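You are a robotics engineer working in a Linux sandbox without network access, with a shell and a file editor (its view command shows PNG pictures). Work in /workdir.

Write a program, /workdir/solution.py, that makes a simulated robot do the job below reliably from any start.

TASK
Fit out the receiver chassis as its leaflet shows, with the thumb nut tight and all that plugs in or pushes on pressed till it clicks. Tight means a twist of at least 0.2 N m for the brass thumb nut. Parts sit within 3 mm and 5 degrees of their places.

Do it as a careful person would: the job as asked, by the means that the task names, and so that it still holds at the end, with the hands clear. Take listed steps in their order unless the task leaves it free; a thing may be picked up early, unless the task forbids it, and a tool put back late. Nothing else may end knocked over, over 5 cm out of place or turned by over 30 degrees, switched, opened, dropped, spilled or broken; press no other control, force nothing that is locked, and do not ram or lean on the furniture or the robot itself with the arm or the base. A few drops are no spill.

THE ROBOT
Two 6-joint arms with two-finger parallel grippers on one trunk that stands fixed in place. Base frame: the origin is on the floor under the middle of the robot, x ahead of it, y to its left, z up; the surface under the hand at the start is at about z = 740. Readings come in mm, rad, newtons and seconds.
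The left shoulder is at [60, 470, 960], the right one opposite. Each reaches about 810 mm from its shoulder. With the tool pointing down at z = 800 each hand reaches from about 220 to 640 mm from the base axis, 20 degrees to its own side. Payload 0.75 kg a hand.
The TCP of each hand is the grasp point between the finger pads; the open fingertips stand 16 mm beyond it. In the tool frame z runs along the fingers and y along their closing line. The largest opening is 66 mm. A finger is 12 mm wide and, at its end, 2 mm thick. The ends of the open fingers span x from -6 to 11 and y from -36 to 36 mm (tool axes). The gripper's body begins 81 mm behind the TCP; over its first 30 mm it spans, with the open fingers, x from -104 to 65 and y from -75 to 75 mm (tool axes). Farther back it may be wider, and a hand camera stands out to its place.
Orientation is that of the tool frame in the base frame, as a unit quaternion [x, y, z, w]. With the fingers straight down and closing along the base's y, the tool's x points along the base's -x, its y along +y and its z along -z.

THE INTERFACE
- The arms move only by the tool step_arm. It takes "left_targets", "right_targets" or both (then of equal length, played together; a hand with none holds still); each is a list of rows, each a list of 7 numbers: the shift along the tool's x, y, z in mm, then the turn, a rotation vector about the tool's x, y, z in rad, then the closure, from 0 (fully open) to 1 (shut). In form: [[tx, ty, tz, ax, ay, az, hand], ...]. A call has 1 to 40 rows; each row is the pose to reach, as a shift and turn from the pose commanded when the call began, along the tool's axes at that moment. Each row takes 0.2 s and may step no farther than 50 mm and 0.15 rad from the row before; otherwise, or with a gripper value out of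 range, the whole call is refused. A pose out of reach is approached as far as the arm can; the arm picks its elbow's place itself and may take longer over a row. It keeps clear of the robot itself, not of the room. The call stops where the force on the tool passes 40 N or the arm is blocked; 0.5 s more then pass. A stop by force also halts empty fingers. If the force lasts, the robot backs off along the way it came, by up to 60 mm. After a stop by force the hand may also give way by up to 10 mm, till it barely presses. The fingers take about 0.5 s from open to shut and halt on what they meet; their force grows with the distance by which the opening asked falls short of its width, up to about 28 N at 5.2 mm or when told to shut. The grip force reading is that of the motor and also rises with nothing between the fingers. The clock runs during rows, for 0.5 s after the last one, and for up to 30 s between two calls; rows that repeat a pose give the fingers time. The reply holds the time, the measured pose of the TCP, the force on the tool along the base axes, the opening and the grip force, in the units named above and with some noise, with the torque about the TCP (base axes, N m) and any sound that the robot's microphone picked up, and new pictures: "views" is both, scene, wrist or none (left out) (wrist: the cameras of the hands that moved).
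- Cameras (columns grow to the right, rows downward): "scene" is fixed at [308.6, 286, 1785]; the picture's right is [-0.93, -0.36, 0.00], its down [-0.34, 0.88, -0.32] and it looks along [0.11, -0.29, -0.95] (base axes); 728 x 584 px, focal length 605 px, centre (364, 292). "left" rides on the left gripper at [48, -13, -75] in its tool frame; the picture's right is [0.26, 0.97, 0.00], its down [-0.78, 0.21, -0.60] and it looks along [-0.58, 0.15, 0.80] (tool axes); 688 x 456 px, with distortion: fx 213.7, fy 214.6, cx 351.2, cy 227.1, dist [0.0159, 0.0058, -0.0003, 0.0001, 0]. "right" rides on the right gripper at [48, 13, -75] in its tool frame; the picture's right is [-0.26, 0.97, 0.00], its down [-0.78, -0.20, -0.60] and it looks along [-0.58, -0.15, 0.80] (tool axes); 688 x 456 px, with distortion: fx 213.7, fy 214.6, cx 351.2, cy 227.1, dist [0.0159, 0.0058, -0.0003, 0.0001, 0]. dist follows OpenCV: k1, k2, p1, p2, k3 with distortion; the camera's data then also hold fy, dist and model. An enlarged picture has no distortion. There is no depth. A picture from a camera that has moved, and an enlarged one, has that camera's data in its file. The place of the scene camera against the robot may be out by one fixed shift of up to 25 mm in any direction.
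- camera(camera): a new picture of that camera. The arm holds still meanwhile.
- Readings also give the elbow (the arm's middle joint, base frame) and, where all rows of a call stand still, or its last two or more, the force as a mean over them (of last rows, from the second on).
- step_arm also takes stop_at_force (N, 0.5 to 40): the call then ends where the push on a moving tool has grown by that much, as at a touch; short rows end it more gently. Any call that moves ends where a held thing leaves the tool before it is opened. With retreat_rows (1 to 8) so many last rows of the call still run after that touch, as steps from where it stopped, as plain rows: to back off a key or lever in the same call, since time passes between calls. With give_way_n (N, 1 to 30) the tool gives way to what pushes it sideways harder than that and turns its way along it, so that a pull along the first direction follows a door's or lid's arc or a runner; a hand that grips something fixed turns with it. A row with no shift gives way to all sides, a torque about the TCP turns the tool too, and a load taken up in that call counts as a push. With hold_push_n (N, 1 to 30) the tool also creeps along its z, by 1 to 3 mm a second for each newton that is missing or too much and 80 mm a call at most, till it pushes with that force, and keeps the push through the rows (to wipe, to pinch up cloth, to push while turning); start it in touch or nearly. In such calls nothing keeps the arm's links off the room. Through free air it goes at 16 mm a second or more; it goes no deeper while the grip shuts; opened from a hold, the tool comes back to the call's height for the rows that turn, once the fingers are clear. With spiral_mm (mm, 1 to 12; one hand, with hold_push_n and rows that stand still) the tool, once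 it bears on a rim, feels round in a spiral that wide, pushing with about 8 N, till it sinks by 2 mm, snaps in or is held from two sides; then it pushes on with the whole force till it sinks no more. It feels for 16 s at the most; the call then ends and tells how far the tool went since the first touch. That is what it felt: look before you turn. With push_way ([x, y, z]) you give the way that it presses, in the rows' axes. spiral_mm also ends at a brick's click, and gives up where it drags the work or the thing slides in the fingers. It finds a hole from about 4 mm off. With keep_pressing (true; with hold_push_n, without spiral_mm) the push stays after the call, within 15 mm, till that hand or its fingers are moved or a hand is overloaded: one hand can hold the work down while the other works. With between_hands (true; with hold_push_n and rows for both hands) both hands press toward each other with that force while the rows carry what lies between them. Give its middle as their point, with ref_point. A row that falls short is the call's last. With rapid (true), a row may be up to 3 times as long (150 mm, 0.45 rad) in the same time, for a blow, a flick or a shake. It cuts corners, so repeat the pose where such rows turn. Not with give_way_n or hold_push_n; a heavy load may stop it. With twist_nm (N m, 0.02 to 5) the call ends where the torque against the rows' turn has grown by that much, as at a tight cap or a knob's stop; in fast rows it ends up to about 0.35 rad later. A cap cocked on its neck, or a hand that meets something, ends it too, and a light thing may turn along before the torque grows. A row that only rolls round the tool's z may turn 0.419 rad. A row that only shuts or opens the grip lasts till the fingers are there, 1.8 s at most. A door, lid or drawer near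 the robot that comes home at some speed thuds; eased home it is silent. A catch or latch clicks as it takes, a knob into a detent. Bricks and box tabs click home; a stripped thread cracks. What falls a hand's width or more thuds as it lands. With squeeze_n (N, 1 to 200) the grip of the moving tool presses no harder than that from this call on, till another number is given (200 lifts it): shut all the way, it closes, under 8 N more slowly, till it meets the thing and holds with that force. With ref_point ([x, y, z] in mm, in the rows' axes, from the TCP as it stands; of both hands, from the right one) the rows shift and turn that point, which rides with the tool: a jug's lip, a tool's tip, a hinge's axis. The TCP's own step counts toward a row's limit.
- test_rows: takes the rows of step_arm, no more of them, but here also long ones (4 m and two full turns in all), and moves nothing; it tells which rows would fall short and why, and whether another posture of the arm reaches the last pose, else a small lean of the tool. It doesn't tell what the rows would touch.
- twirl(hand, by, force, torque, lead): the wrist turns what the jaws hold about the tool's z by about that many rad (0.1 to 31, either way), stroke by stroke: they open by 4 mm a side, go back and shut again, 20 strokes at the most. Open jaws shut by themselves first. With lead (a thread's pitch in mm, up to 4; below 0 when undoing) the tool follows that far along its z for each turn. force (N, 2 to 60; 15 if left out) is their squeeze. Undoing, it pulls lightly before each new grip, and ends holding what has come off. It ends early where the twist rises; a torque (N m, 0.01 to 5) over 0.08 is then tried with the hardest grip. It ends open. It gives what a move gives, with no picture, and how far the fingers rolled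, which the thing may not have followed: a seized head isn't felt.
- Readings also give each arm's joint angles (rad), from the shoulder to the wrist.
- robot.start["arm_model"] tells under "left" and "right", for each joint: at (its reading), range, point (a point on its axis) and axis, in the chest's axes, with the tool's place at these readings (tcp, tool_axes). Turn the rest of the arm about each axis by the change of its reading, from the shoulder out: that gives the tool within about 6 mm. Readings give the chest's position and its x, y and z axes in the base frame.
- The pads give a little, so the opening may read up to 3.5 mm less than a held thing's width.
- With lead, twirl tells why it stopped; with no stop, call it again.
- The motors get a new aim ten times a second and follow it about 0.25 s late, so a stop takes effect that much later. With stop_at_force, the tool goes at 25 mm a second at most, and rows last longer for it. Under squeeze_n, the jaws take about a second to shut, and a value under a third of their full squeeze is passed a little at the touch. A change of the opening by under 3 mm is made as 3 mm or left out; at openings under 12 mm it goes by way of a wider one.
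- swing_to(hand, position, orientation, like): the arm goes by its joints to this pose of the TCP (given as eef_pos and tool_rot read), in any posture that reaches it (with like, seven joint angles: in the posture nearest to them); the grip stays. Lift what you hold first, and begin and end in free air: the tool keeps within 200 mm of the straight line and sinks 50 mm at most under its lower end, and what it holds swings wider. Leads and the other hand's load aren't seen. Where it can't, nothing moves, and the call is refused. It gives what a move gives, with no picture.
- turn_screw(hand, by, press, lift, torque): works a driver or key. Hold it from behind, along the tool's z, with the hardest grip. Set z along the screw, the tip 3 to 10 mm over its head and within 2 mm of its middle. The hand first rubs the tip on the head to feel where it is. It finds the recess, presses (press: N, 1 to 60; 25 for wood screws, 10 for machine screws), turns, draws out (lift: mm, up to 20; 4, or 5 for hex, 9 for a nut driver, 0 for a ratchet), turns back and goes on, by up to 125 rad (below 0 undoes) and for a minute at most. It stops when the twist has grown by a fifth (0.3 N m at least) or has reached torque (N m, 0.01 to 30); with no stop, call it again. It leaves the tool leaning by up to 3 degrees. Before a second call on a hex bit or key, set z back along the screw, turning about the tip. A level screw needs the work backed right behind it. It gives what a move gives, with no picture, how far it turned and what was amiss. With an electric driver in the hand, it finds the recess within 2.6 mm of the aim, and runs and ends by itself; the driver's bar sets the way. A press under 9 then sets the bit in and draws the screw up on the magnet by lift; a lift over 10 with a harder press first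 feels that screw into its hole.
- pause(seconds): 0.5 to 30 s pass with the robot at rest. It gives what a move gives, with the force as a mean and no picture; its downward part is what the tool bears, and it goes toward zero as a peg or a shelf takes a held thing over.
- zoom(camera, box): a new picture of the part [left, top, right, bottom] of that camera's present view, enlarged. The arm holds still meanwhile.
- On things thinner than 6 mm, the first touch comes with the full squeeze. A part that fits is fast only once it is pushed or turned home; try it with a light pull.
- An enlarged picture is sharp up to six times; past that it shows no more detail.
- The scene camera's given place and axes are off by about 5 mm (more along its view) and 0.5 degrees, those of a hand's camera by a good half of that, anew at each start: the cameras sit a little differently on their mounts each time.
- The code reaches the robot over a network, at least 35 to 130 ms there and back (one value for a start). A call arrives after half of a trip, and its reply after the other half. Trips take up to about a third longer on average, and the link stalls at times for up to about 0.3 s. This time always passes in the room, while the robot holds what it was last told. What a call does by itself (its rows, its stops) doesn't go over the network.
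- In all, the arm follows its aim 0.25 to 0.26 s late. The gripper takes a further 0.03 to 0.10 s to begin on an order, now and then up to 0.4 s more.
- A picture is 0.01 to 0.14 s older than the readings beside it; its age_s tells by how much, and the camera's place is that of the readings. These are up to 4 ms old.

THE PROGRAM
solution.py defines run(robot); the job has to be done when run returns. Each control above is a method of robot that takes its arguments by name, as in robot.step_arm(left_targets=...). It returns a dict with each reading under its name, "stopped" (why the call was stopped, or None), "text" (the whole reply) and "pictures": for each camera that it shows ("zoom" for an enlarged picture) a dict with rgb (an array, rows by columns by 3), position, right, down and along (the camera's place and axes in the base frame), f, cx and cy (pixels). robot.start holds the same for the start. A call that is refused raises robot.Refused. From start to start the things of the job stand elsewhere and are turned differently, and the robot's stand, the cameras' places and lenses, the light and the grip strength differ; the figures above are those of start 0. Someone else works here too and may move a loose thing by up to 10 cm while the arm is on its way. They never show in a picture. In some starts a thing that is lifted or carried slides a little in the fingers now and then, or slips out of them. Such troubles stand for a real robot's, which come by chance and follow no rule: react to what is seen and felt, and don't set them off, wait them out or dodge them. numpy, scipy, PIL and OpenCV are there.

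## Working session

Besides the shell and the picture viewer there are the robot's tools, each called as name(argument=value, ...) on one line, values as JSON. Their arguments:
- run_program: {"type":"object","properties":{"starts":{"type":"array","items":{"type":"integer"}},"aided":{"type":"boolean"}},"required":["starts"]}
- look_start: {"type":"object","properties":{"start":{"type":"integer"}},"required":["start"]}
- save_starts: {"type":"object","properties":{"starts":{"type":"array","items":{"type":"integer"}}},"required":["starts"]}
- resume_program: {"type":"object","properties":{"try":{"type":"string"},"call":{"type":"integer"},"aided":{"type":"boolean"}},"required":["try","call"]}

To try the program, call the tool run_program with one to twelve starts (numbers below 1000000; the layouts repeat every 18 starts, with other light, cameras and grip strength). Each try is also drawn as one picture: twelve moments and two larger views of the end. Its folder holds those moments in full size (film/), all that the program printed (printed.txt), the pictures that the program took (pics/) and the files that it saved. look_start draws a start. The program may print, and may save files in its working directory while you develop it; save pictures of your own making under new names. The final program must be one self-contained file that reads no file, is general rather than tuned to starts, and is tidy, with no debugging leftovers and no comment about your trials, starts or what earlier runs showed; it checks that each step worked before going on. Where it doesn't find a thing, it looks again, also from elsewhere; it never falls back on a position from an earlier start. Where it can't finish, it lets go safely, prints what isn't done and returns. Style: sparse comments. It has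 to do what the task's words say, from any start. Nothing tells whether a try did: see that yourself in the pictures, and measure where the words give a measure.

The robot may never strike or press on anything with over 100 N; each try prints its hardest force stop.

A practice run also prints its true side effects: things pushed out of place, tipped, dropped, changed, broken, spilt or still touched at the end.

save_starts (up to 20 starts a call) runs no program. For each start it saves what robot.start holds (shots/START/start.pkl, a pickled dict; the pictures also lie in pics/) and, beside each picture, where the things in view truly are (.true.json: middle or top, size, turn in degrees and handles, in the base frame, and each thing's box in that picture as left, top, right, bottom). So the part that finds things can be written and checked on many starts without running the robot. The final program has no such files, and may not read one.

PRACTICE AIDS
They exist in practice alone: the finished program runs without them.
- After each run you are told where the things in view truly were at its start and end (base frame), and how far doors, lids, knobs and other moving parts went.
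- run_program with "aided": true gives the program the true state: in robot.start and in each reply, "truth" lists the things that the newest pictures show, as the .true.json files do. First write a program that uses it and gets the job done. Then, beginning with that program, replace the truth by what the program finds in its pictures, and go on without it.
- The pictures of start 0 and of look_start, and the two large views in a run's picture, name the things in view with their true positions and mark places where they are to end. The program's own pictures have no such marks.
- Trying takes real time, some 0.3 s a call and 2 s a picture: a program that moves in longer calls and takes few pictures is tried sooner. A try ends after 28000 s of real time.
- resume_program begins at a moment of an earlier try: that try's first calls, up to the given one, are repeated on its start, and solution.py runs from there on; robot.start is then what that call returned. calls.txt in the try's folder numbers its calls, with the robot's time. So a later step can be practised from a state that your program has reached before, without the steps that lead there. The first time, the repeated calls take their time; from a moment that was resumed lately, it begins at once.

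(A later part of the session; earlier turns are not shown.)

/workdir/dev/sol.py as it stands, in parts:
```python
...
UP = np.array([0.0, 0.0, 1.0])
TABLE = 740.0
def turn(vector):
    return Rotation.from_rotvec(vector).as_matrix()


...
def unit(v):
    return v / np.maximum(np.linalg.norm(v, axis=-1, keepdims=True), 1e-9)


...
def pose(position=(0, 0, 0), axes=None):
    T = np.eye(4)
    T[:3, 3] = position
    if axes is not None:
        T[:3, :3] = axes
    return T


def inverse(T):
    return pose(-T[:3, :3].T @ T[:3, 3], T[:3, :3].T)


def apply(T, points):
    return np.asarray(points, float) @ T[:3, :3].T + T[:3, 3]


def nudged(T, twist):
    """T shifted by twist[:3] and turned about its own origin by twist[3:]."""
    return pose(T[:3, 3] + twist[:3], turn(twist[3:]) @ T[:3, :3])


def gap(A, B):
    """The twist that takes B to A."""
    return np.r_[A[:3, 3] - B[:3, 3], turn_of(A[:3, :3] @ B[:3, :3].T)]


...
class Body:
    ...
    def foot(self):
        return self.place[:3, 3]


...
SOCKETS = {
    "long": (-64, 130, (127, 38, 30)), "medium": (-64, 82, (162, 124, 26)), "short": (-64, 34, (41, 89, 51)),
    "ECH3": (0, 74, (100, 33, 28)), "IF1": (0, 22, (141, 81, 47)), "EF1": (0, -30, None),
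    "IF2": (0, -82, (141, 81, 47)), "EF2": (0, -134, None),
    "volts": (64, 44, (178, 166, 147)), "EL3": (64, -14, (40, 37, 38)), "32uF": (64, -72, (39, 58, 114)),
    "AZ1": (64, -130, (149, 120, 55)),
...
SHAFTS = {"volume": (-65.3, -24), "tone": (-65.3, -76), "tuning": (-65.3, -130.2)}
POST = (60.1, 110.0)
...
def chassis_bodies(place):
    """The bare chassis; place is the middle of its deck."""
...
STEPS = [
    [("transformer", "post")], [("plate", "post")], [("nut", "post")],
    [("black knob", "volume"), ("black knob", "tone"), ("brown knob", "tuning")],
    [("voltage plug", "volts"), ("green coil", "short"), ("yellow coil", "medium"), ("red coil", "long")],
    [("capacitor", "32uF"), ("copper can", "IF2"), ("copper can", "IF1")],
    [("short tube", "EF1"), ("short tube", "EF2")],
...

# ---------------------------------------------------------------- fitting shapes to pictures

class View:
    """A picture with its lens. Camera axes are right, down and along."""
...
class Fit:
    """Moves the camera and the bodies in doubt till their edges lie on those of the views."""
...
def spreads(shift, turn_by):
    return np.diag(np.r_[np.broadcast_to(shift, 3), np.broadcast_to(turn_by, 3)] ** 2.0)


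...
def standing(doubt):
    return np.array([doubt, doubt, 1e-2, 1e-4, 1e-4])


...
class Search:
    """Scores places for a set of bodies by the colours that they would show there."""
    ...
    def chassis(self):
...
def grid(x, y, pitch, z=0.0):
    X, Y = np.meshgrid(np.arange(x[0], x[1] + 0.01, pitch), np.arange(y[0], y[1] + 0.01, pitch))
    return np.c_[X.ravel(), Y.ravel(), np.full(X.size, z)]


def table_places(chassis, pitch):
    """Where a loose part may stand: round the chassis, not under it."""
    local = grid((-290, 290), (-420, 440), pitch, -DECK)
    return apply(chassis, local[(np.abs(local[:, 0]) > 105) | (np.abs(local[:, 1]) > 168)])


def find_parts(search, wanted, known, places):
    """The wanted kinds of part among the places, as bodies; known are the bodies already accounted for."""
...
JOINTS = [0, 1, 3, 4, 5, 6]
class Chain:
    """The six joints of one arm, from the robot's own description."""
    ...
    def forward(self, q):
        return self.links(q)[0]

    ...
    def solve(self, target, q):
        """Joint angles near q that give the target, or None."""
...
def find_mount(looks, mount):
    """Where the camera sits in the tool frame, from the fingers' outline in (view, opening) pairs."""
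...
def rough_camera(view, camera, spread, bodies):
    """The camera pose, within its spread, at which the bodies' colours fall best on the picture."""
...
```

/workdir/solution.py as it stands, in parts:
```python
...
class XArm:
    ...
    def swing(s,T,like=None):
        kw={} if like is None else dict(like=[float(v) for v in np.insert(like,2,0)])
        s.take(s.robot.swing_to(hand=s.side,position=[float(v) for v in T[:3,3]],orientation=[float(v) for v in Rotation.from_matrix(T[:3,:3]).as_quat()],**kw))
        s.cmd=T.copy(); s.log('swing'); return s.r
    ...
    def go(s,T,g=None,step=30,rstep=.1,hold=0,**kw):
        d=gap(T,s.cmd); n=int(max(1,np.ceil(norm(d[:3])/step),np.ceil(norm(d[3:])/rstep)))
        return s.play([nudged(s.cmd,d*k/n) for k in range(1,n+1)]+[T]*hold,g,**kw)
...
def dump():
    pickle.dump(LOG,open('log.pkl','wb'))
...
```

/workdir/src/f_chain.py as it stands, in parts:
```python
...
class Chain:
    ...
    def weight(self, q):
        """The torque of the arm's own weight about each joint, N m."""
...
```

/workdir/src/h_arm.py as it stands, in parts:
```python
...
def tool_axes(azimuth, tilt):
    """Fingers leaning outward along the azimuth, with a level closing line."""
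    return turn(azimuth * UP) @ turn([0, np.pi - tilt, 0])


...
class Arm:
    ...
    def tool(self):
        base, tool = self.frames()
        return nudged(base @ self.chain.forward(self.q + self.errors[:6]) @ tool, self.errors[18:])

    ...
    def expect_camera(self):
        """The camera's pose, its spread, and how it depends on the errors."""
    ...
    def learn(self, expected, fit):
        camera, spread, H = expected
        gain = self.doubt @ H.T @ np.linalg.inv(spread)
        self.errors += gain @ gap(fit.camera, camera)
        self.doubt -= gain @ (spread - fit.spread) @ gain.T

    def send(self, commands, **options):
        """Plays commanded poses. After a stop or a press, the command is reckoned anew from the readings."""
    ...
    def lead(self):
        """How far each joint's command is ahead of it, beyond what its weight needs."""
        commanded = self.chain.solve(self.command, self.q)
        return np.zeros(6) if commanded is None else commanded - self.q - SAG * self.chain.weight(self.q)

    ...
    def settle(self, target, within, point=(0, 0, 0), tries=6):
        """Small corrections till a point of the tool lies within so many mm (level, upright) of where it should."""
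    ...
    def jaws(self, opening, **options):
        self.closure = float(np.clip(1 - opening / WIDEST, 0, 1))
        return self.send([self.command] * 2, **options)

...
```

View /workdir/pics/m.png

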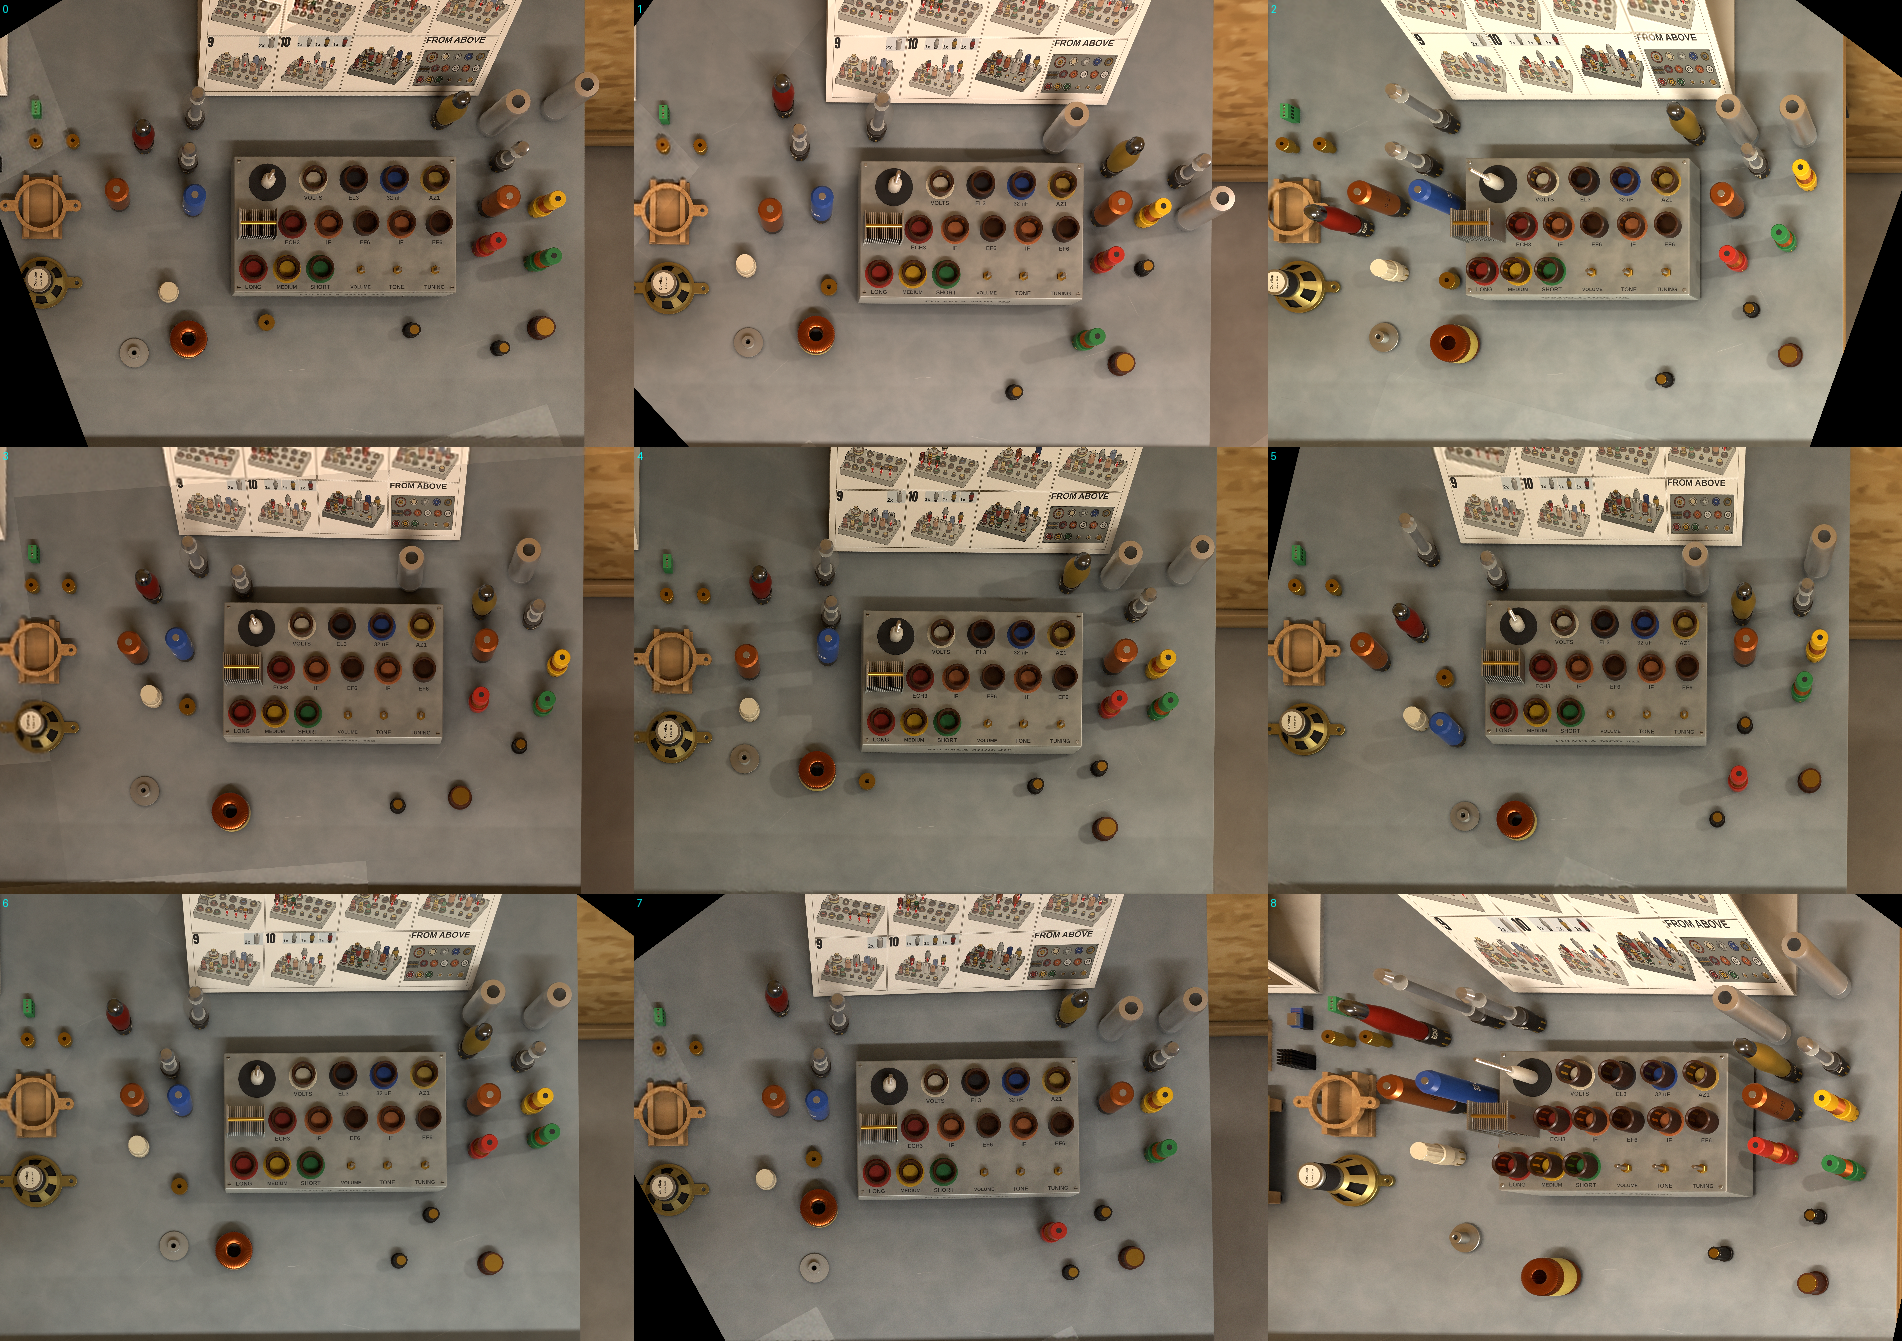

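```bash
cd /workdir; cat > src/i_world.py <<'E'
# ---------------------------------------------------------------- what is where

def scene_view(robot, scale=3):
    """The scene camera's whole view, pieced together from enlarged pictures."""
    whole = robot.camera(camera="scene")["pictures"]["scene"]
    height, width = whole["rgb"].shape[:2]
    size = (scale * width, scale * height)
    big = dict(whole, rgb=cv2.resize(whole["rgb"], size), fy=None, dist=None, **{k: scale * whole[k] for k in ("f", "cx", "cy")})
    for left, top, _ in grid((0, scale - 1), (0, scale - 1), 1):
        frame = np.array([left * width, top * height, (left + 1) * width, (top + 1) * height]) / scale
        tile = robot.zoom(camera="scene", box=frame.tolist())["pictures"]["zoom"]
        a = big["f"] / tile["f"]
        warp = np.array([[a, 0, big["cx"] - a * (tile["cx"] - 0.5) - 0.5], [0, a, big["cy"] - a * (tile["cy"] - 0.5) - 0.5]])
        cv2.warpAffine(tile["rgb"], warp, size, dst=big["rgb"], flags=cv2.INTER_NEAREST, borderMode=cv2.BORDER_TRANSPARENT)
    return View(big)


class World:
    def __init__(self, robot):
        self.robot, self.chassis, self.fixed, self.parts = robot, None, [], []
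        self.scene_camera = None

    def survey(self):
        view = scene_view(self.robot)
        search = Search(view, view.given, grid((300, 700), (-300, 400), 10, TABLE))
        self.chassis = search.chassis()
        self.fixed = chassis_bodies(self.chassis)
        fit = Fit([view], view.given, spreads(25, 0.009), self.fixed, range(len(self.fixed)), (10, 5, 2.5))
        search.camera = self.scene_camera = fit.camera
        self.parts, _ = find_parts(search, [kind for step in STEPS for kind, _ in step], self.fixed, table_places(self.chassis, 3))
        for part in self.parts:
            part.doubt = standing(1.0)

    def look(self, arm, watch=None, doubt=None):
        """Takes a picture with the arm's camera and corrects the arm, what it holds, and the watched part."""
        view = arm.view()
        expected = camera, spread, _ = arm.expect_camera()
        if arm.held:
            arm.held.place = arm.tool @ arm.hold
        bodies = self.fixed + self.parts
        before = {part: (part.place, part.doubt) for part in self.parts}
        if watch:
            watch.doubt = doubt
        wide = np.sqrt(np.trace(spread[3:, 3:])) > 0.02
        start = rough_camera(view, camera, spread, bodies) if wide else None
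        fit = Fit([view], camera, spread, bodies, range(len(bodies)), (10, 6, 4, 2.5), start,
                  bodies.index(arm.held) if arm.held else None)
        fit.good = fit.overall > 0.4
        fit.seen = {body: (fit.support[n], fit.count[n]) for n, body in enumerate(bodies)}
        if fit.good:
            arm.learn(expected, fit)
        for part, (place, own_doubt) in before.items():
            part.doubt = own_doubt
            if part is not watch or not fit.good:
                part.place = place
        if arm.held and watch is arm.held and fit.good:
            arm.hold = inverse(arm.tool) @ watch.place
        return fit


E
cat > dev/dbg.py <<'E'

# ---- development only
import pickle, time, os, sys
sys.path.insert(0,'/workdir/dev')
np.set_printoptions(precision=2,suppress=True,linewidth=220)
LOGF=open('log.txt','w'); CALLS=[]; LOOKS=[]
def log(*a):
    print(f'[{len(CALLS)}]',*a,file=LOGF,flush=True)
class Spy:
    def __init__(s,robot): s.r=robot; s.start=robot.start; s.Refused=robot.Refused
    def __getattr__(s,name):
        f=getattr(s.r,name)
        def call(**kw):
            try: r=f(**kw)
            except s.r.Refused as e:
                log('REFUSED',name,e); raise
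            CALLS.append((name,kw,{k:v for k,v in r.items() if k!='pictures'}))
            extra=[l for l in r['text'].split('\n') if l.strip() and not l.startswith(('t:','left_','right_','chest'))]
            if name not in('zoom','camera') and (r['stopped'] or [l for l in extra if 'picture' not in l.lower()]): log('  *',name,r['stopped'],'|'.join(extra)[:400])
            return r
        return call
def aim(az,tilt): return tool_axes(np.radians(az),np.radians(tilt))
_look=World.look
def look(self,arm,watch=None,doubt=None,**kw):
    t0=arm.tool; h0=arm.hold; p0=watch and watch.place
    fit=_look(self,arm,watch,doubt,**kw)
    d=gap(arm.tool,t0)
    s=f'look {arm.side} ov {fit.overall:.2f} n {fit.count.sum()} d {d[:3]} {d[3:]*1e3} sd {np.sqrt(np.diag(fit.spread))[:3]}'
    if watch:
        s+=f' | {watch.kind} sup {fit.seen[watch][0]:.2f}/{fit.seen[watch][1]}'
        if watch is arm.held: g=gap(arm.tool@arm.hold,arm.tool@h0); s+=f' held d {g[:3]} {g[3:]*1e3}'
        else: s+=f' d {gap(watch.place,p0)[:3]}'
    log(s)
    LOOKS.append(dict(call=len(CALLS),side=arm.side,camera=fit.camera,mount=arm.mount,opening=arm.opening,bodies=[(b.kind,b.place.copy()) for b in self.parts],chassis=self.chassis,tool=arm.tool))
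    return fit
World.look=look
def run(robot):
    try: main(Spy(robot))
    finally:
        pickle.dump((CALLS,LOOKS),open('log.pkl','wb'))
E
cat > dev/x.sh <<'E'
cd /workdir; cat src/*.py > dev/sol.py; cat src/*.py dev/dbg.py dev/$1.py > solution.py; python3 -c "import ast;ast.parse(open('solution.py').read())"
E
cat > dev/xc.py <<'E'
def park(A):
    sg=A.sign
    A.go(pose([280,sg*480,1080],aim(0,0))); A.swing(pose([130,sg*720,1060],aim(sg*75,0)))
def unpark(A):
    sg=A.sign
    A.swing(pose([300,sg*470,1060],aim(0,0)))
def azim(A,p): return np.degrees(np.arctan2(*(p-A.chain.shoulder)[1::-1]))
def st(A,tag=''):
    T=A.tool
    s=f'{tag} tcp {T[:3,3]} F {A.force} M {A.moment} op {A.opening:.1f} gf {A.reply[A.side+"_grasp_force"]:.1f} lead {A.lead()*1e3}'
    if A.held: P=T@A.hold; s+=f' foot {P[:3,3]} lean {P[:2,2]*1e3}'
    log(s)
def setup(robot,sides,saved=None):
    arms={s:Arm(robot,s) for s in('left','right')}; W=World(robot)
    for A in arms.values():
        A.mount,q=find_mount([(View(robot.start['pictures'][A.side]),A.opening)],A.mount); log('mount',q,A.mount[:3,3])
    for A in arms.values(): park(A)
    t=time.time(); W.survey(); log('survey',time.time()-t,W.chassis[:3,3],[(p.kind,p.foot[:2].round().tolist(),round(p.worth[1],2)) for p in W.parts])
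    for s in sides:
        A=arms[s]; unpark(A)
        for p,daz,tilt in (((450,90,960),0,10),((500,30,940),25,35),((470,150,930),-25,20),((540,80,930),0,45)):
            p=np.array(p)*[1,A.sign,1]+[0,W.chassis[1,3],0]
            A.go(pose(p,aim(azim(A,p)+daz*A.sign,tilt)),views='wrist',wait=1); W.look(A)
        if len(sides)>1 and s==sides[0]: park(A)
    return arms,W
def raised(T,h): return nudged(T,np.r_[h*UP,0,0,0])
def pick(W,A,part,daz,tilt,h,gapw=16):
    r=part.shape.radius; R=aim(azim(A,part.foot)+daz,tilt)
    G=lambda: pose(part.foot+h*UP,R)
    top=part.shape.height-h
    A.closure=1-min(66,2*r+gapw)/66
    A.go(raised(A.tool,max(0,930-A.tool[2,3])),pose([*part.foot[:2],930],R),raised(G(),top+45),views='wrist',wait=1); W.look(A,part,standing(3))
    A.go(raised(G(),top+22),pitch=10,views='wrist',wait=1); W.look(A,part,standing(3)); log('miss',gap(raised(G(),top+22),A.tool))
    A.go(G(),pitch=8,views='wrist',wait=1); W.look(A,part,standing(3)); log('miss',gap(G(),A.tool))
    ok=A.settle(G(),(1,2)); log('settle',ok,gap(G(),A.tool))
    A.jaws(0,views='wrist'); st(A,'shut'); W.look(A,part,standing(3))
    A.held=part; A.hold=inverse(A.tool)@part.place
    A.go(raised(A.tool,30),pitch=10,views='wrist',wait=1); st(A,'lift'); W.look(A,part,np.array([2,2,2,.05,.05]))
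    A.go(raised(A.tool,890-part.foot[2]),views='wrist',wait=1); W.look(A,part,np.array([1,1,1,.03,.03]))
def tool_for(A,place,az):
    """tool pose that stands the held part upright at place, the fingers along az"""
    hold=A.hold; zp=hold[:3,2]; zt=np.array([0,0,1.]); side=unit(np.cross(zp,zt))
    Mt=np.column_stack([np.cross(side,zp),side,zp]); Mw=turn(np.radians(az)*UP)
    R=Mw@Mt.T
    return pose(place-R@hold[:3,3],R)
def seat_of(W,name):
    xy=SOCKETS[name][:2] if name in SOCKETS else SHAFTS.get(name,POST)
    return apply(W.chassis,[*xy,0])
def hover(W,A,name,daz,h,within=(.6,2)):
    s=seat_of(W,name); az=azim(A,s)+daz; part=A.held; D=np.array([.7,.7,.7,.02,.02])
    A.go(tool_for(A,np.r_[s[:2],890],az),tool_for(A,s+(h+25)*UP,az),views='wrist',wait=1); W.look(A,part,D); st(A,'above')
    A.go(tool_for(A,s+h*UP,az),pitch=6,views='wrist',wait=1); W.look(A,part,D); st(A,'hover'); log('seat',s)
    n=len(CALLS); ok=A.settle(tool_for(A,s+h*UP,az),within,A.hold[:3,3]); st(A,f'settled {ok} {len(CALLS)-n}'); W.look(A,part,D); st(A,'seen')
    return s,az
def press(W,A,n,rows=10,**kw):
    A.send([A.command]*rows,hold_push_n=n,push_way=(A.command[:3,:3].T@-UP).tolist(),views='wrist',**kw); st(A,f'press {n}')
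    W.look(A,A.held,np.array([1,1,2,.03,.03])); st(A,'seen')
def release(W,A,gapw=14):
    part=A.held; A.jaws(2*part.shape.radius+gapw,views='wrist'); st(A,'open'); A.held=None
    W.look(A,part,np.array([1,1,2,.03,.03])); log('part at',part.foot,part.place[:2,2]*1e3)
    A.go(raised(A.tool,part.foot[2]+part.shape.height+30-A.tool[2,3]),pitch=10,views='wrist',wait=1)
    W.look(A,part,np.array([1,1,2,.03,.03])); log('part at',part.foot,part.place[:2,2]*1e3)
def find(W,kind,side=0):
    return max([p for p in W.parts if p.kind==kind and p.foot[2]<760],key=lambda p:side*p.foot[1])
E
cat > dev/e6.py <<'E'
exec(open('/workdir/dev/xc.py').read())
def main(robot):
    arms,W=setup(robot,['right']); A=arms['right']
    pick(W,A,find(W,'green coil'),0,35,46)
    s,az=hover(W,A,'short',0,18)
    for h in (14,10,6,2):
        A.go(tool_for(A,s+h*UP,az),pitch=2,wait=2); st(A,f'down {h}')
    W.look(A,A.held,np.array([1,1,2,.03,.03])); st(A,'seen')
    for n in (5,12,20,28): press(W,A,n)
    release(W,A)
E
sh dev/x.sh e6
```

```text
(no output)
```

run_program(starts=[0])

```text
start 0: the program crashed; ended at 64 s after 40 calls; force stops 0; side effects: rx coil green is still touched; picture: runs/013_start0/film.png
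truly, at the start (base frame, mm): ring transformer middle [380.0, 247.0, 754.0], turned -77.0 degrees; clamping plate middle [361.0, 328.0, 746.0], turned -119.0 degrees; brass thumb nut middle [405.0, 131.0, 747.0], turned -73.0 degrees; small black knob middle [395.0, -87.0, 749.0], turned -129.0 degrees; small black knob middle [368.0, -219.0, 749.0], turned -116.0 degrees; brown tuning knob middle [398.0, -280.0, 749.0], turned -107.0 degrees; cream voltage plug middle [450.0, 277.0, 758.0], turned -56.0 degrees; red coil middle [518.0, -191.0, 769.0], turned -52.0 degrees; yellow coil middle [577.0, -276.0, 769.0], turned -33.0 degrees; green coil middle [496.0, -270.0, 769.0], turned 38.0 degrees; copper coil can middle [577.0, -201.0, 775.0], turned 66.0 degrees; copper coil can middle [587.0, 350.0, 775.0], turned 85.0 degrees; big blue capacitor middle [577.0, 241.0, 778.0], turned 127.0 degrees; short clear tube middle [642.0, 248.0, 778.0], turned 168.0 degrees; short clear tube middle [644.0, -218.0, 778.0], turned -155.0 degrees; silver screening can middle [704.0, -206.0, 781.0], turned -94.0 degrees
truly, at the end (base frame, mm): ring transformer middle [380.0, 247.0, 754.0], turned -77.0 degrees; clamping plate middle [361.0, 328.0, 746.0], turned -119.0 degrees; brass thumb nut middle [405.0, 131.0, 747.0], turned -73.0 degrees; small black knob middle [395.0, -87.0, 749.0], turned -129.0 degrees; small black knob middle [368.0, -219.0, 749.0], turned -116.0 degrees; brown tuning knob middle [398.0, -280.0, 749.0], turned -107.0 degrees; cream voltage plug middle [450.0, 277.0, 758.0], turned -56.0 degrees; red coil middle [518.0, -191.0, 769.0], turned -52.0 degrees; yellow coil middle [577.0, -276.0, 769.0], turned -33.0 degrees; green coil middle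 [477.0, 60.0, 833.0], turned 65.0 degrees; copper coil can middle [577.0, -201.0, 775.0], turned 66.0 degrees; copper coil can middle [587.0, 350.0, 775.0], turned 85.0 degrees; big blue capacitor middle [577.0, 241.0, 778.0], turned 127.0 degrees; short clear tube middle [642.0, 248.0, 778.0], turned 168.0 degrees; short clear tube middle [644.0, -218.0, 778.0], turned -155.0 degrees; silver screening can middle [704.0, -206.0, 781.0], turned -94.0 degrees
Traceback (most recent call last):
  File "solution.py", line 1026, in run
    try: main(Spy(robot))
         ~~~~^^^^^^^^^^^^
  File "solution.py", line 1033, in main
    s,az=hover(W,A,'short',0,18)
         ~~~~~^^^^^^^^^^^^^^^^^^
  File "<string>", line 53, in hover
  File "solution.py", line 1014, in look
    fit=_look(self,arm,watch,doubt,**kw)
  File "solution.py", line 964, in look
    view = arm.view()
  File "solution.py", line 923, in view
    picture = self.take(self.robot.camera(camera=self.side))["pictures"][self.side]
              ~~~~~~~~~^^^^^^^^^^^^^^^^^^^^^^^^^^^^^^^^^^^^^
  File "solution.py", line 808, in take
    self.read = pose(reply[self.side + "_eef_pos"], Rotation.from_quat(reply[self.side + "_tool_rot"]).as_matrix())
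                     ~~~~~^^^^^^^^^^^^^^^^^^^^^^^^
KeyError: 'right_eef_pos'
```

```bash
cd /workdir; cat runs/013_start0/log.txt | cut -c1-330; python3 -c "
import pickle;C,L=pickle.load(open('runs/013_start0/log.pkl','rb'));print(C[-2][2]['text']);print(C[-1][2])"
```

```text
[0] mount 0.9753865003585815 [ 48.62  -9.82 -74.11]
[0] mount 0.976190447807312 [ 46.85  15.6  -77.02]
[1]   * step_arm None left joints allow a turn about the tool's z of: [2.967, -2.967]
[3]   * step_arm None right joints allow a turn about the tool's z of: [2.967, -2.967]
[14] survey 17.04158926010132 [553.5  16.5 784. ] [('black knob', [405.0, -95.0], np.float64(0.88)), ('brown knob', [409.0, -288.0], np.float64(0.89)), ('black knob', [378.0, -227.0], np.float64(0.89)), ('short tube', [652.0, 239.0], np.float64(0.86)), ('copper can', [587.0, -208.0], np.float64(0.83)), ('red coil', [528.0, -199.
[16]   * step_arm None right joints allow a turn about the tool's z of: [2.967, -2.967]
[16] look right ov 0.60 n 1172 d [ 8.9  -9.88  0.89] [42.28 17.97 12.27] sd [0.54 0.42 0.52]
[17]   * step_arm None right joints allow a turn about the tool's z of: [2.269, -3.665]
[17] look right ov 0.63 n 1035 d [-0.7   0.19 -2.35] [-6.42 -9.48 -1.65] sd [0.3  0.31 0.32]
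[18]   * step_arm None right joints allow a turn about the tool's z of: [3.491, -2.443]
[18] look right ov 0.56 n 1125 d [-0.16  0.4   0.12] [-0.79  6.65  0.9 ] sd [0.5  0.37 0.5 ]
[19]   * step_arm None right joints allow a turn about the tool's z of: [2.967, -3.142]
[19] look right ov 0.60 n 843 d [-0.15 -0.95 -0.21] [ 1.95 -1.47 -2.1 ] sd [0.34 0.26 0.33]
[20]   * step_arm None right joints allow a turn about the tool's z of: [2.793, -3.316]
[20] look right ov 0.56 n 613 d [1.3  1.42 0.96] [-7.72 -2.47  0.75] sd [0.46 0.5  0.45] | green coil sup 0.51/129 d [ 1.62 -0.3  -0.  ]
[21]   * step_arm None right joints allow a turn about the tool's z of: [2.967, -3.316]
[21] look right ov 0.50 n 543 d [0.04 0.2  0.58] [0.07 1.6  2.12] sd [0.38 0.49 0.4 ] | green coil sup 0.46/150 d [-0.47 -0.55 -0.  ]
[21] miss [ 0.23 -1.01  0.55  0.   -0.   -0.01]
[22]   * step_arm None right joints allow a turn about the tool's z of: [2.967, -4.712]
[22] look right ov 0.55 n 433 d [-0.63 -0.15  0.6 ] [4.37 0.44 0.04] sd [0.57 0.64 0.37] | green coil sup 0.48/181 d [ 0.98  0.84 -0.  ]
[22] miss [ 1.62  1.35  0.13 -0.01 -0.01 -0.01]
[23]   * step_arm None right joints allow a turn about the tool's z of: [2.967, -4.189]
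[24]   * step_arm None right joints allow a turn about the tool's z of: [2.793, -4.014]
[25]   * step_arm None right joints allow a turn about the tool's z of: [2.793, -4.014]
[26]   * step_arm None right joints allow a turn about the tool's z of: [2.793, -4.014]
[27]   * step_arm None right joints allow a turn about the tool's z of: [2.967, -4.189]
[28]   * step_arm None right joints allow a turn about the tool's z of: [3.142, -4.189]
[28] settle True [ 0.46  0.3   0.95 -0.   -0.01 -0.  ]
[29]   * step_arm None right joints allow a turn about the tool's z of: [3.142, -4.189]
[29] shut tcp [ 508.26 -276.62  785.71] F [2.1 2.1 0.5] M [ 0.08 -0.05 -0.02] op 22.4 gf 27.9 lead [   9.04   -3.89    5.14 -298.45    3.28  300.5 ]
[29] look right ov 0.47 n 403 d [0.05 0.43 0.09] [-0.09  1.22 -2.31] sd [0.35 0.46 0.25] | green coil sup 0.45/135 d [-1.68  0.34 -0.  ]
[30]   * step_arm None right joints allow a turn about the tool's z of: [3.142, -3.142]
[30] lift tcp [ 505.7  -274.65  815.63] F [ 0.5  0.2 -2.3] M [ 0.02 -0.07  0.03] op 22.4 gf 27.9 lead [  4.82 -10.3    0.68 -86.97  -5.63  96.8 ] foot [ 503.53 -275.71  769.85] lean [7.5  3.28]
[30] look right ov 0.49 n 485 d [ 0.2   0.05 -0.51] [-5.53 -2.01  0.06] sd [0.37 0.49 0.36] | green coil sup 0.54/136 held d [ 0.27  0.08 -0.53] [-10.36  41.44  -0.31]
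[31]   * step_arm None right joints allow a turn about the tool's z of: [2.967, -2.967]
[31] look right ov 0.57 n 984 d [-0.18 -0.49 -1.56] [ 7.75  0.45 -0.14] sd [0.44 0.37 0.48] | green coil sup 0.58/135 held d [ 0.1   0.04 -0.11] [-1.88  3.72  0.06]
[32]   * step_arm None right joints allow a turn about the tool's z of: [2.967, -3.142]
[32] look right ov 0.66 n 917 d [ 0.08 -1.02  0.07] [1.92 3.54 2.15] sd [0.21 0.23 0.25] | green coil sup 0.60/136 held d [ 0.08  0.02 -0.02] [-2.7  -1.73 -0.  ]
[32] above tcp [487.33  49.82 877.16] F [1.6 1.4 2.3] M [-0.06  0.04  0.03] op 22.4 gf 27.9 lead [  5.6   22.59  -0.67 -10.52  -0.66  14.65] foot [487.99  50.21 830.69] lean [ 0.52 -3.49]
[33]   * step_arm None right joints allow a turn about the tool's z of: [2.967, -3.142]
[33] look right ov 0.58 n 968 d [-0.13  0.23  0.05] [-0.31  0.65 -1.29] sd [0.15 0.16 0.22] | green coil sup 0.53/136 held d [-0.37  0.2   0.1 ] [ 2.36  1.54 -0.04]
[33] hover tcp [486.52  48.29 844.53] F [-2.5 -5.   1.9] M [-0.09  0.09  0.05] op 22.4 gf 28.1 lead [  7.55  22.28  -4.99 -19.51  -4.43  26.01] foot [486.36  48.34 798.15] lean [12.02  5.62]
[33] seat [489.5  50.5 784. ]
[34]   * step_arm None right joints allow a turn about the tool's z of: [2.967, -3.142]
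[35]   * step_arm None right joints allow a turn about the tool's z of: [2.967, -3.142]
[36]   * step_arm None right joints allow a turn about the tool's z of: [2.967, -3.142]
[37]   * step_arm None right joints allow a turn about the tool's z of: [2.967, -3.142]
[38]   * step_arm None right joints allow a turn about the tool's z of: [2.967, -3.142]
[39]   * step_arm None right joints allow a turn about the tool's z of: [2.967, -3.142]
[39] settled False 6 tcp [488.25  51.95 848.63] F [1.1 2.  0.6] M [-0.05  0.02 -0.04] op 22.4 gf 27.6 lead [  3.58   7.16   3.85 -17.14  -2.21  19.17] foot [488.53  52.5  802.26] lean [ 2.32 -5.1 ]
t: 64.2
left_eef_pos: [130.1, 720.1, 1061.4]
left_tool_rot: [-0.608, 0.794, 0.001, 0.001]
left_ft_force: [-0.2, -0.4, 0.0]
left_moment: [-0.01, 0.0, -0.02]
left_opening: 66.1
left_grasp_force: 0.0
left_joint angles: [-1.297, -0.33, 0.0, 1.908, 0.0, 1.562, 0.009]
left_elbow: [49.0, 430.9, 1263.0]
right_eef_pos: [476.7, 64.8, 848.8]
right_tool_rot: [-0.41, 0.855, 0.126, 0.29]
right_ft_force: [1.1, 2.0, 0.6]
right_moment: [-0.05, 0.02, -0.04]
right_opening: 22.4
right_grasp_force: 27.6
right_joint angles: [0.92, 0.902, 0.0, 0.977, -0.066, 0.621, 0.066]
right_elbow: [225.0, -253.1, 1098.9]
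right joints allow a turn about the tool's z of: [2.967, -3.142]
chest position: [-0.2, 0.1, 960.1]
chest axes: [[1.0, 0.0, 0.0], [0.0, 1.0, 0.0], [0.0, 0.0, 1.0]]
{'stopped': None, 'text': 'taken', 'taken': ''}
```

```bash
cd /workdir; sed -i 's/picture = self.take(self.robot.camera(camera=self.side))\["pictures"\]\[self.side\]/picture = self.robot.camera(camera=self.side)["pictures"][self.side]/' src/h_arm.py
sed -i "s/'right_','chest'))/'right_','chest','left joints','right joints'))/" dev/dbg.py
python3 - <<'E'
import pickle,numpy as np
np.set_printoptions(precision=2,suppress=True,linewidth=200)
C,L=pickle.load(open('runs/013_start0/log.pkl','rb'))
q0=None
for i,(n,kw,r) in enumerate(C):
    if n=='step_arm' and 'right_targets' in kw and i>18:
        q=np.array(r['right_joint angles'])[[0,1,3,4,5,6]]
        row=np.array(kw['right_targets'][-1])
        print(i+1,len(kw['right_targets']),row[:3],row[3:6]*1e3,'q',q,'dq',None if q0 is None else (q-q0)*1e3)
        q0=q
E
cat dev/k3.py | head -60
```

```text
20 13 [ 188.72 -142.58  -51.24] [185.4  203.2  221.98] q [ 0.46  0.35  2.   -0.18  0.2   0.19] dq None
21 4 [15.8  -1.61 19.53] [-8.87  2.52  3.03] q [ 0.45  0.41  2.02 -0.17  0.12  0.17] dq [ -9.  57.  17.  16. -73. -23.]
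22 6 [20.23  0.43 27.78] [-1.2  -1.25  7.3 ] q [ 0.45  0.5   2.03 -0.32  0.03  0.33] dq [  -7.   89.    7. -153.  -94.  155.]
23 1 [-9.14  3.97  1.2 ] [  5.01 -12.63 -11.77] q [ 0.45  0.5   2.02 -0.41  0.04  0.41] dq [  0.   6. -10. -88.   7.  86.]
24 1 [ 1.77  0.87 -0.02] [ 0.    4.22 -2.06] q [ 0.45  0.5   2.02 -0.49  0.04  0.5 ] dq [  2.   1.   0. -85.   0.  85.]
25 1 [-0.82 -0.03 -1.35] [-0.02 -2.38  0.07] q [ 0.45  0.5   2.02 -0.53  0.04  0.53] dq [  0.   0.   0. -33.   0.  34.]
26 1 [-0.65 -0.03 -1.18] [-0.02 -1.96  0.06] q [ 0.45  0.5   2.02 -0.56  0.04  0.57] dq [  0.   0.   0. -40.   3.  40.]
27 1 [-0.97  0.53 -1.04] [-2.79 -3.81  0.05] q [ 0.45  0.5   2.02 -0.58  0.04  0.59] dq [  3.   0.   0. -16.   4.  19.]
28 1 [-1.13  0.85 -0.91] [-4.37 -4.82  0.04] q [ 0.45  0.5   2.02 -0.59  0.04  0.59] dq [ 0.  0.  0. -5. -6.  5.]
29 2 [0. 0. 0.] [0. 0. 0.] q [ 0.45  0.5   2.02 -0.58  0.03  0.59] dq [ 0.  0.  0.  5. -7.  0.]
30 4 [-20.86   0.17 -27.6 ] [-7.44 -4.67 -1.62] q [ 0.45  0.42  2.02 -0.05  0.12  0.05] dq [   2.  -83.    0.  529.   89. -541.]
31 6 [ -72.     -1.4  -102.44] [ 3.61 -2.28 -8.27] q [ 0.45  0.16  1.9  -0.01  0.49 -0.01] dq [  -2. -257. -115.   45.  369.  -59.]
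32 15 [-55.19 305.15 124.62] [-258.68  -37.31 -358.42] q [ 0.92  0.85  0.97 -0.06  0.68  0.06] dq [ 468.  691. -932.  -51.  188.   61.]
33 6 [18.53  0.96 23.99] [4.2  5.74 4.45] q [ 0.92  0.9   0.99 -0.07  0.63  0.07] dq [  2.  44.  22.  -8. -50.  12.]
34 1 [-6.4   0.07 -2.34] [ -1.43 -15.15  -5.58] q [ 0.92  0.9   0.98 -0.07  0.62  0.07] dq [ 0.  2. -7. -2. -4.  4.]
35 1 [-1.33 -0.13 -0.83] [ 0.27 -1.21  0.31] q [ 0.92  0.9   0.98 -0.07  0.62  0.07] dq [ 0.  0. -5.  0.  2.  0.]
36 1 [-0.45 -0.79 -0.38] [ 0.69 -0.85  0.92] q [ 0.92  0.9   0.98 -0.07  0.62  0.07] dq [0. 1. 0. 0. 0. 0.]
37 1 [-1.87 -0.2  -1.62] [-0.06 -4.76  0.34] q [ 0.92  0.9   0.98 -0.07  0.62  0.07] dq [ 0.  0. -2.  0.  0. -2.]
38 1 [-0.59 -0.5  -0.47] [ 0.49 -0.8   0.62] q [ 0.92  0.9   0.98 -0.07  0.62  0.07] dq [ 0.  0. -1.  2.  0. -4.]
39 1 [ 1.75 -0.12 -0.94] [ 0.06  4.27 -0.19] q [ 0.92  0.9   0.98 -0.07  0.62  0.07] dq [ 0.  0.  1.  0. -4.  0.]
import sys; sys.path.insert(0,'/workdir/dev')
from sol import *
import pickle
np.set_printoptions(precision=1,suppress=True,linewidth=200)
s=pickle.load(open('/workdir/shots/0/start.pkl','rb'))
L=pickle.load(open('/workdir/runs/009_start0/log.pkl','rb'))
C=Chain(s,'left')
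prev=None
A=turn([0,0,np.radians(-40)])
for e in L:
    if e['side']!='left': continue
    r=e['r']; T=pose(r['left_eef_pos'],Rotation.from_quat(r['left_tool_rot']).as_matrix())
    g=gap(T,e['cmd']); g=np.r_[g[:3]@A,g[3:]@A*1000]
    if prev is not None and e['tag'] in sys.argv[1:]:
        f=lambda v:' '.join('%5.1f'%x for x in v)
        print('dc',f((e['cmd'][:3,3]-prev[1][:3,3])@A),'| d',f((T[:3,3]-prev[0][:3,3])@A),'| err',f(g),'| F',f(np.array(r['left_ft_force'])@A))
    prev=T,e['cmd']
```

```bash
cd /workdir; cat src/*.py > dev/sol.py; cat > dev/leads.py <<'E'
import sys; sys.path.insert(0,'/workdir/dev')
from sol import *
import pickle
np.set_printoptions(precision=1,suppress=True,linewidth=200)
run,side=sys.argv[1:3]; n=int(run.split('start')[1])%18
s=pickle.load(open(f'/workdir/shots/{n}/start.pkl','rb')); C=Chain(s,side)
CALLS,L=pickle.load(open(f'/workdir/runs/{run}/log.pkl','rb'))
cmd=None; f=lambda v:' '.join('%6.1f'%x for x in v)
for i,(name,kw,r) in enumerate(CALLS):
    if name=='swing_to' and kw['hand']==side: cmd=pose(kw['position'],Rotation.from_quat(kw['orientation']).as_matrix())
    elif name=='step_arm' and side+'_targets' in kw and cmd is not None:
        row=np.array(kw[side+'_targets'][-1]); cmd=cmd@pose(row[:3],turn(row[3:6]))
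    else: continue
    q=np.array(r[side+'_joint angles'])[JOINTS]; qc=C.solve(cmd,q)
    T=pose(r[side+'_eef_pos'],Rotation.from_quat(r[side+'_tool_rot']).as_matrix()); g=gap(cmd,C.forward(q+SAG*C.weight(q)))
    if qc is not None: print(i+1,name[:5],'q5 %.2f'%q[4],'lead',f((qc-q-SAG*C.weight(q))*1e3),'| cart',f(g[:3]),f(g[3:]*1e3))
E
python3 dev/leads.py 013_start0 right
```

```text
4 swing q5 1.56 lead   -7.5    4.3   -7.6    2.1   -2.6    1.7 | cart   -0.8   -2.8    1.2   -5.1   -3.7   -9.2
15 swing q5 1.57 lead    2.2   -6.4   11.6    2.1   -0.8   -3.6 | cart   -2.8    1.0   -1.9    2.1    4.4    5.8
16 step_ q5 1.36 lead    3.1   13.0   -8.2    2.2   -2.1   -8.0 | cart    0.0    3.1   -4.4   -1.5    2.3   10.9
17 step_ q5 0.95 lead    3.2   14.1   -7.2   -5.1   -3.2    7.4 | cart    0.1    2.6   -5.5   -1.9   -0.0   -0.8
18 step_ q5 1.00 lead   -7.0  -12.4   11.9    3.4   -2.1   -6.9 | cart    0.1   -4.0    2.6    2.9   -2.0   -1.7
19 step_ q5 0.44 lead    5.4   12.6   -4.1  -12.8   -8.6   10.1 | cart   -0.2    3.2   -4.9   -3.0   -3.4    3.4
20 step_ q5 0.20 lead   -6.8   12.0   10.6    3.4   -4.3   -2.3 | cart   -2.8   -4.8   -8.9   -6.7   17.3   -6.8
21 step_ q5 0.12 lead   -8.0   12.3   10.1    2.8   -4.8    1.9 | cart   -2.8   -5.4   -8.6   -4.4   17.5  -11.2
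22 step_ q5 0.03 lead   -1.2   13.0   10.5 -514.7   -3.4  525.6 | cart   -3.3   -4.3   -8.2   -6.9   11.7  -15.3
23 step_ q5 0.04 lead   11.7   12.1   -5.6 -477.5    4.8  488.6 | cart    0.2    2.7   -3.5   -6.2   -3.5   -7.1
24 step_ q5 0.04 lead   12.1   11.1   -2.5 -389.7    6.4  400.8 | cart   -1.3    2.5   -4.1   -7.1    0.9   -5.9
25 step_ q5 0.04 lead   12.1    6.6   -0.3 -357.9    6.4  367.9 | cart   -1.6    2.6   -2.6   -6.1   -0.6   -4.5
26 step_ q5 0.04 lead   12.1    2.6    1.7 -318.4    3.3  328.5 | cart   -1.7    3.2   -1.1   -2.4   -3.1   -2.9
27 step_ q5 0.04 lead    9.1   -0.8    3.5 -301.2   -4.2  308.3 | cart   -0.9    3.1    0.7    3.0   -8.1   -0.2
28 step_ q5 0.04 lead    9.0   -3.9    5.1 -293.4   -3.8  300.5 | cart   -1.4    3.1    1.5    3.8   -7.4    0.5
29 step_ q5 0.03 lead    9.0   -3.9    5.1 -298.5    3.3  300.5 | cart   -1.9    2.0    0.8   -4.3   -4.8    2.1
30 step_ q5 0.12 lead    4.3   -9.8    0.2  -88.8   -6.4   98.2 | cart    2.1    1.2    5.6    5.8  -16.1   -9.3
31 step_ q5 0.49 lead    6.2  -10.8   -2.7  -33.9   -1.2   45.1 | cart    1.1    0.4    6.5    3.1  -15.4  -15.3
32 step_ q5 0.68 lead    5.7   24.4   -5.5  -10.8    1.6   15.0 | cart   -2.4    1.1  -14.4  -16.6   11.0   -3.7
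33 step_ q5 0.63 lead    5.7   22.5   -6.2  -17.3   -5.6   23.5 | cart   -1.4    1.3  -11.9   -9.0    4.2   -7.5
34 step_ q5 0.62 lead    5.3   20.9  -13.3  -13.2   -3.0   11.3 | cart   -0.7    2.7   -8.3   -6.6   -2.0    0.4
35 step_ q5 0.62 lead    5.2   20.6  -12.4  -13.2   -1.8   11.3 | cart   -0.8    2.3   -8.6   -8.1   -1.0    0.1
36 step_ q5 0.62 lead    4.1   18.8  -12.5  -13.2   -1.8   11.3 | cart   -0.1    2.0   -7.3   -6.6   -2.1   -1.0
37 step_ q5 0.62 lead    3.8   15.0   -9.6  -13.2   -3.7   13.2 | cart    0.0    1.9   -5.7   -3.5   -2.7   -2.7
38 step_ q5 0.62 lead    3.1   14.3   -9.4  -15.2   -3.0   17.3 | cart    0.5    1.4   -5.4   -3.2   -2.3   -6.0
39 step_ q5 0.62 lead    3.0    8.2    0.8  -15.2    0.2   17.2 | cart   -0.8   -0.5   -5.8   -9.0    2.1   -6.3
```

```bash
cd /workdir; cat > dev/e7.py <<'E'
exec(open('/workdir/dev/xc.py').read())
def main(robot):
    arms={s:Arm(robot,s) for s in('left','right')}; park(arms['left']); A=arms['right']
    A.go(pose([330,-300,1050],aim(0,0)))
    out=[]
    for p,tilt in (([560,-20,930],45),([420,-200,900],10)):
        T=pose(p,aim(azim(A,np.array(p)),tilt)); A.go(T); A.swing(T)
        qc=A.chain.solve(A.command,A.q); S=np.array([1,2,1.5,1,1,1])*1e-3
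        seq=[20]+[1]*6+[-1]*24+[1]*24+[-3]*10+[3]*10+[-8]*4+[8]*4+[-20,20,-20,20,0,0,0]
        for d in seq:
            qc=qc+d*S; A.send([A.chain.forward(qc)]); out.append((qc.copy(),A.q.copy(),np.array(A.reply['right_joint angles'])[JOINTS],A.read.copy(),A.force.copy(),A.moment.copy()))
    pickle.dump(out,open('steps.pkl','wb'))
E
sh dev/x.sh e7
```

```text
(no output)
```

run_program(starts=[0])

```text
start 0: the program ran to its end; ended at 154 s after 187 calls; force stops 0; side effects: none; picture: runs/014_start0/film.png
truly, at the start (base frame, mm): ring transformer middle [380.0, 247.0, 754.0], turned -77.0 degrees; clamping plate middle [361.0, 328.0, 746.0], turned -119.0 degrees; brass thumb nut middle [405.0, 131.0, 747.0], turned -73.0 degrees; small black knob middle [395.0, -87.0, 749.0], turned -129.0 degrees; small black knob middle [368.0, -219.0, 749.0], turned -116.0 degrees; brown tuning knob middle [398.0, -280.0, 749.0], turned -107.0 degrees; cream voltage plug middle [450.0, 277.0, 758.0], turned -56.0 degrees; red coil middle [518.0, -191.0, 769.0], turned -52.0 degrees; yellow coil middle [577.0, -276.0, 769.0], turned -33.0 degrees; green coil middle [496.0, -270.0, 769.0], turned 38.0 degrees; copper coil can middle [577.0, -201.0, 775.0], turned 66.0 degrees; copper coil can middle [587.0, 350.0, 775.0], turned 85.0 degrees; big blue capacitor middle [577.0, 241.0, 778.0], turned 127.0 degrees; short clear tube middle [642.0, 248.0, 778.0], turned 168.0 degrees; short clear tube middle [644.0, -218.0, 778.0], turned -155.0 degrees; silver screening can middle [704.0, -206.0, 781.0], turned -94.0 degrees
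truly, at the end (base frame, mm): ring transformer middle [380.0, 247.0, 754.0], turned -77.0 degrees; clamping plate middle [361.0, 328.0, 746.0], turned -119.0 degrees; brass thumb nut middle [405.0, 131.0, 747.0], turned -73.0 degrees; small black knob middle [395.0, -87.0, 749.0], turned -129.0 degrees; small black knob middle [368.0, -219.0, 749.0], turned -116.0 degrees; brown tuning knob middle [398.0, -280.0, 749.0], turned -107.0 degrees; cream voltage plug middle [450.0, 277.0, 758.0], turned -56.0 degrees; red coil middle [518.0, -191.0, 769.0], turned -52.0 degrees; yellow coil middle [577.0, -276.0, 769.0], turned -33.0 degrees; green coil middle [496.0, -270.0, 769.0], turned 38.0 degrees; copper coil can middle [577.0, -201.0, 775.0], turned 66.0 degrees; copper coil can middle [587.0, 350.0, 775.0], turned 85.0 degrees; big blue capacitor middle [577.0, 241.0, 778.0], turned 127.0 degrees; short clear tube middle [642.0, 248.0, 778.0], turned 168.0 degrees; short clear tube middle [644.0, -218.0, 778.0], turned -155.0 degrees; silver screening can middle [704.0, -206.0, 781.0], turned -94.0 degrees
```

```bash
cd /workdir; cat > dev/plot.py <<'E'
import numpy as np, cv2
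def panel(series,w=620,h=300,title=''):
    im=np.full((h,w,3),255,np.uint8); X=np.concatenate([s[0] for s in series]); Y=np.concatenate([s[1] for s in series])
    x0,x1,y0,y1=X.min(),X.max()+1e-9,Y.min(),Y.max()+1e-9
    f=lambda x,y:(int(40+(x-x0)/(x1-x0)*(w-50)),int(h-20-(y-y0)/(y1-y0)*(h-40)))
    for y in np.linspace(y0,y1,5):
        cv2.line(im,f(x0,y),f(x1,y),(220,220,220)); cv2.putText(im,'%.1f'%y,(0,f(x0,y)[1]),0,.35,(0,0,0))
    for x in np.linspace(x0,x1,5): cv2.putText(im,'%.1f'%x,(f(x,y0)[0]-20,h-5),0,.35,(0,0,0))
    for (x,y),c in zip(series,[(0,0,200),(200,0,0),(0,140,0),(0,140,200),(160,0,160),(0,0,0)]*5):
        P=[f(a,b) for a,b in zip(x,y)]
        for a,b in zip(P,P[1:]): cv2.line(im,a,b,c,1,cv2.LINE_AA)
        for a in P: cv2.circle(im,a,2,c,-1)
    cv2.putText(im,title,(50,14),0,.5,(0,0,0)); return im
def show(panels,cols=2):
    while len(panels)%cols: panels.append(np.full_like(panels[0],255))
    cv2.imwrite('/workdir/pics/m.png',np.vstack([np.hstack(panels[i:i+cols]) for i in range(0,len(panels),cols)]))
E
python3 - <<'E'
import sys; sys.path.insert(0,'dev')
from plot import *; import pickle
o=pickle.load(open('runs/014_start0/steps.pkl','rb')); n=len(o)//2; P=[]
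for j in range(6):
    for part in (o[:n],o[n:]):
        qc=np.array([a[0][j] for a in part])*1e3;q=np.array([a[1][j] for a in part])*1e3;q2=np.array([a[2][j] for a in part])*1e3
        P.append(panel([(np.arange(n),qc-qc[0]),(np.arange(n),q2-qc[0])],800,230,f'joint {j}'))
show(P)
E
```

```text
(no output)
```

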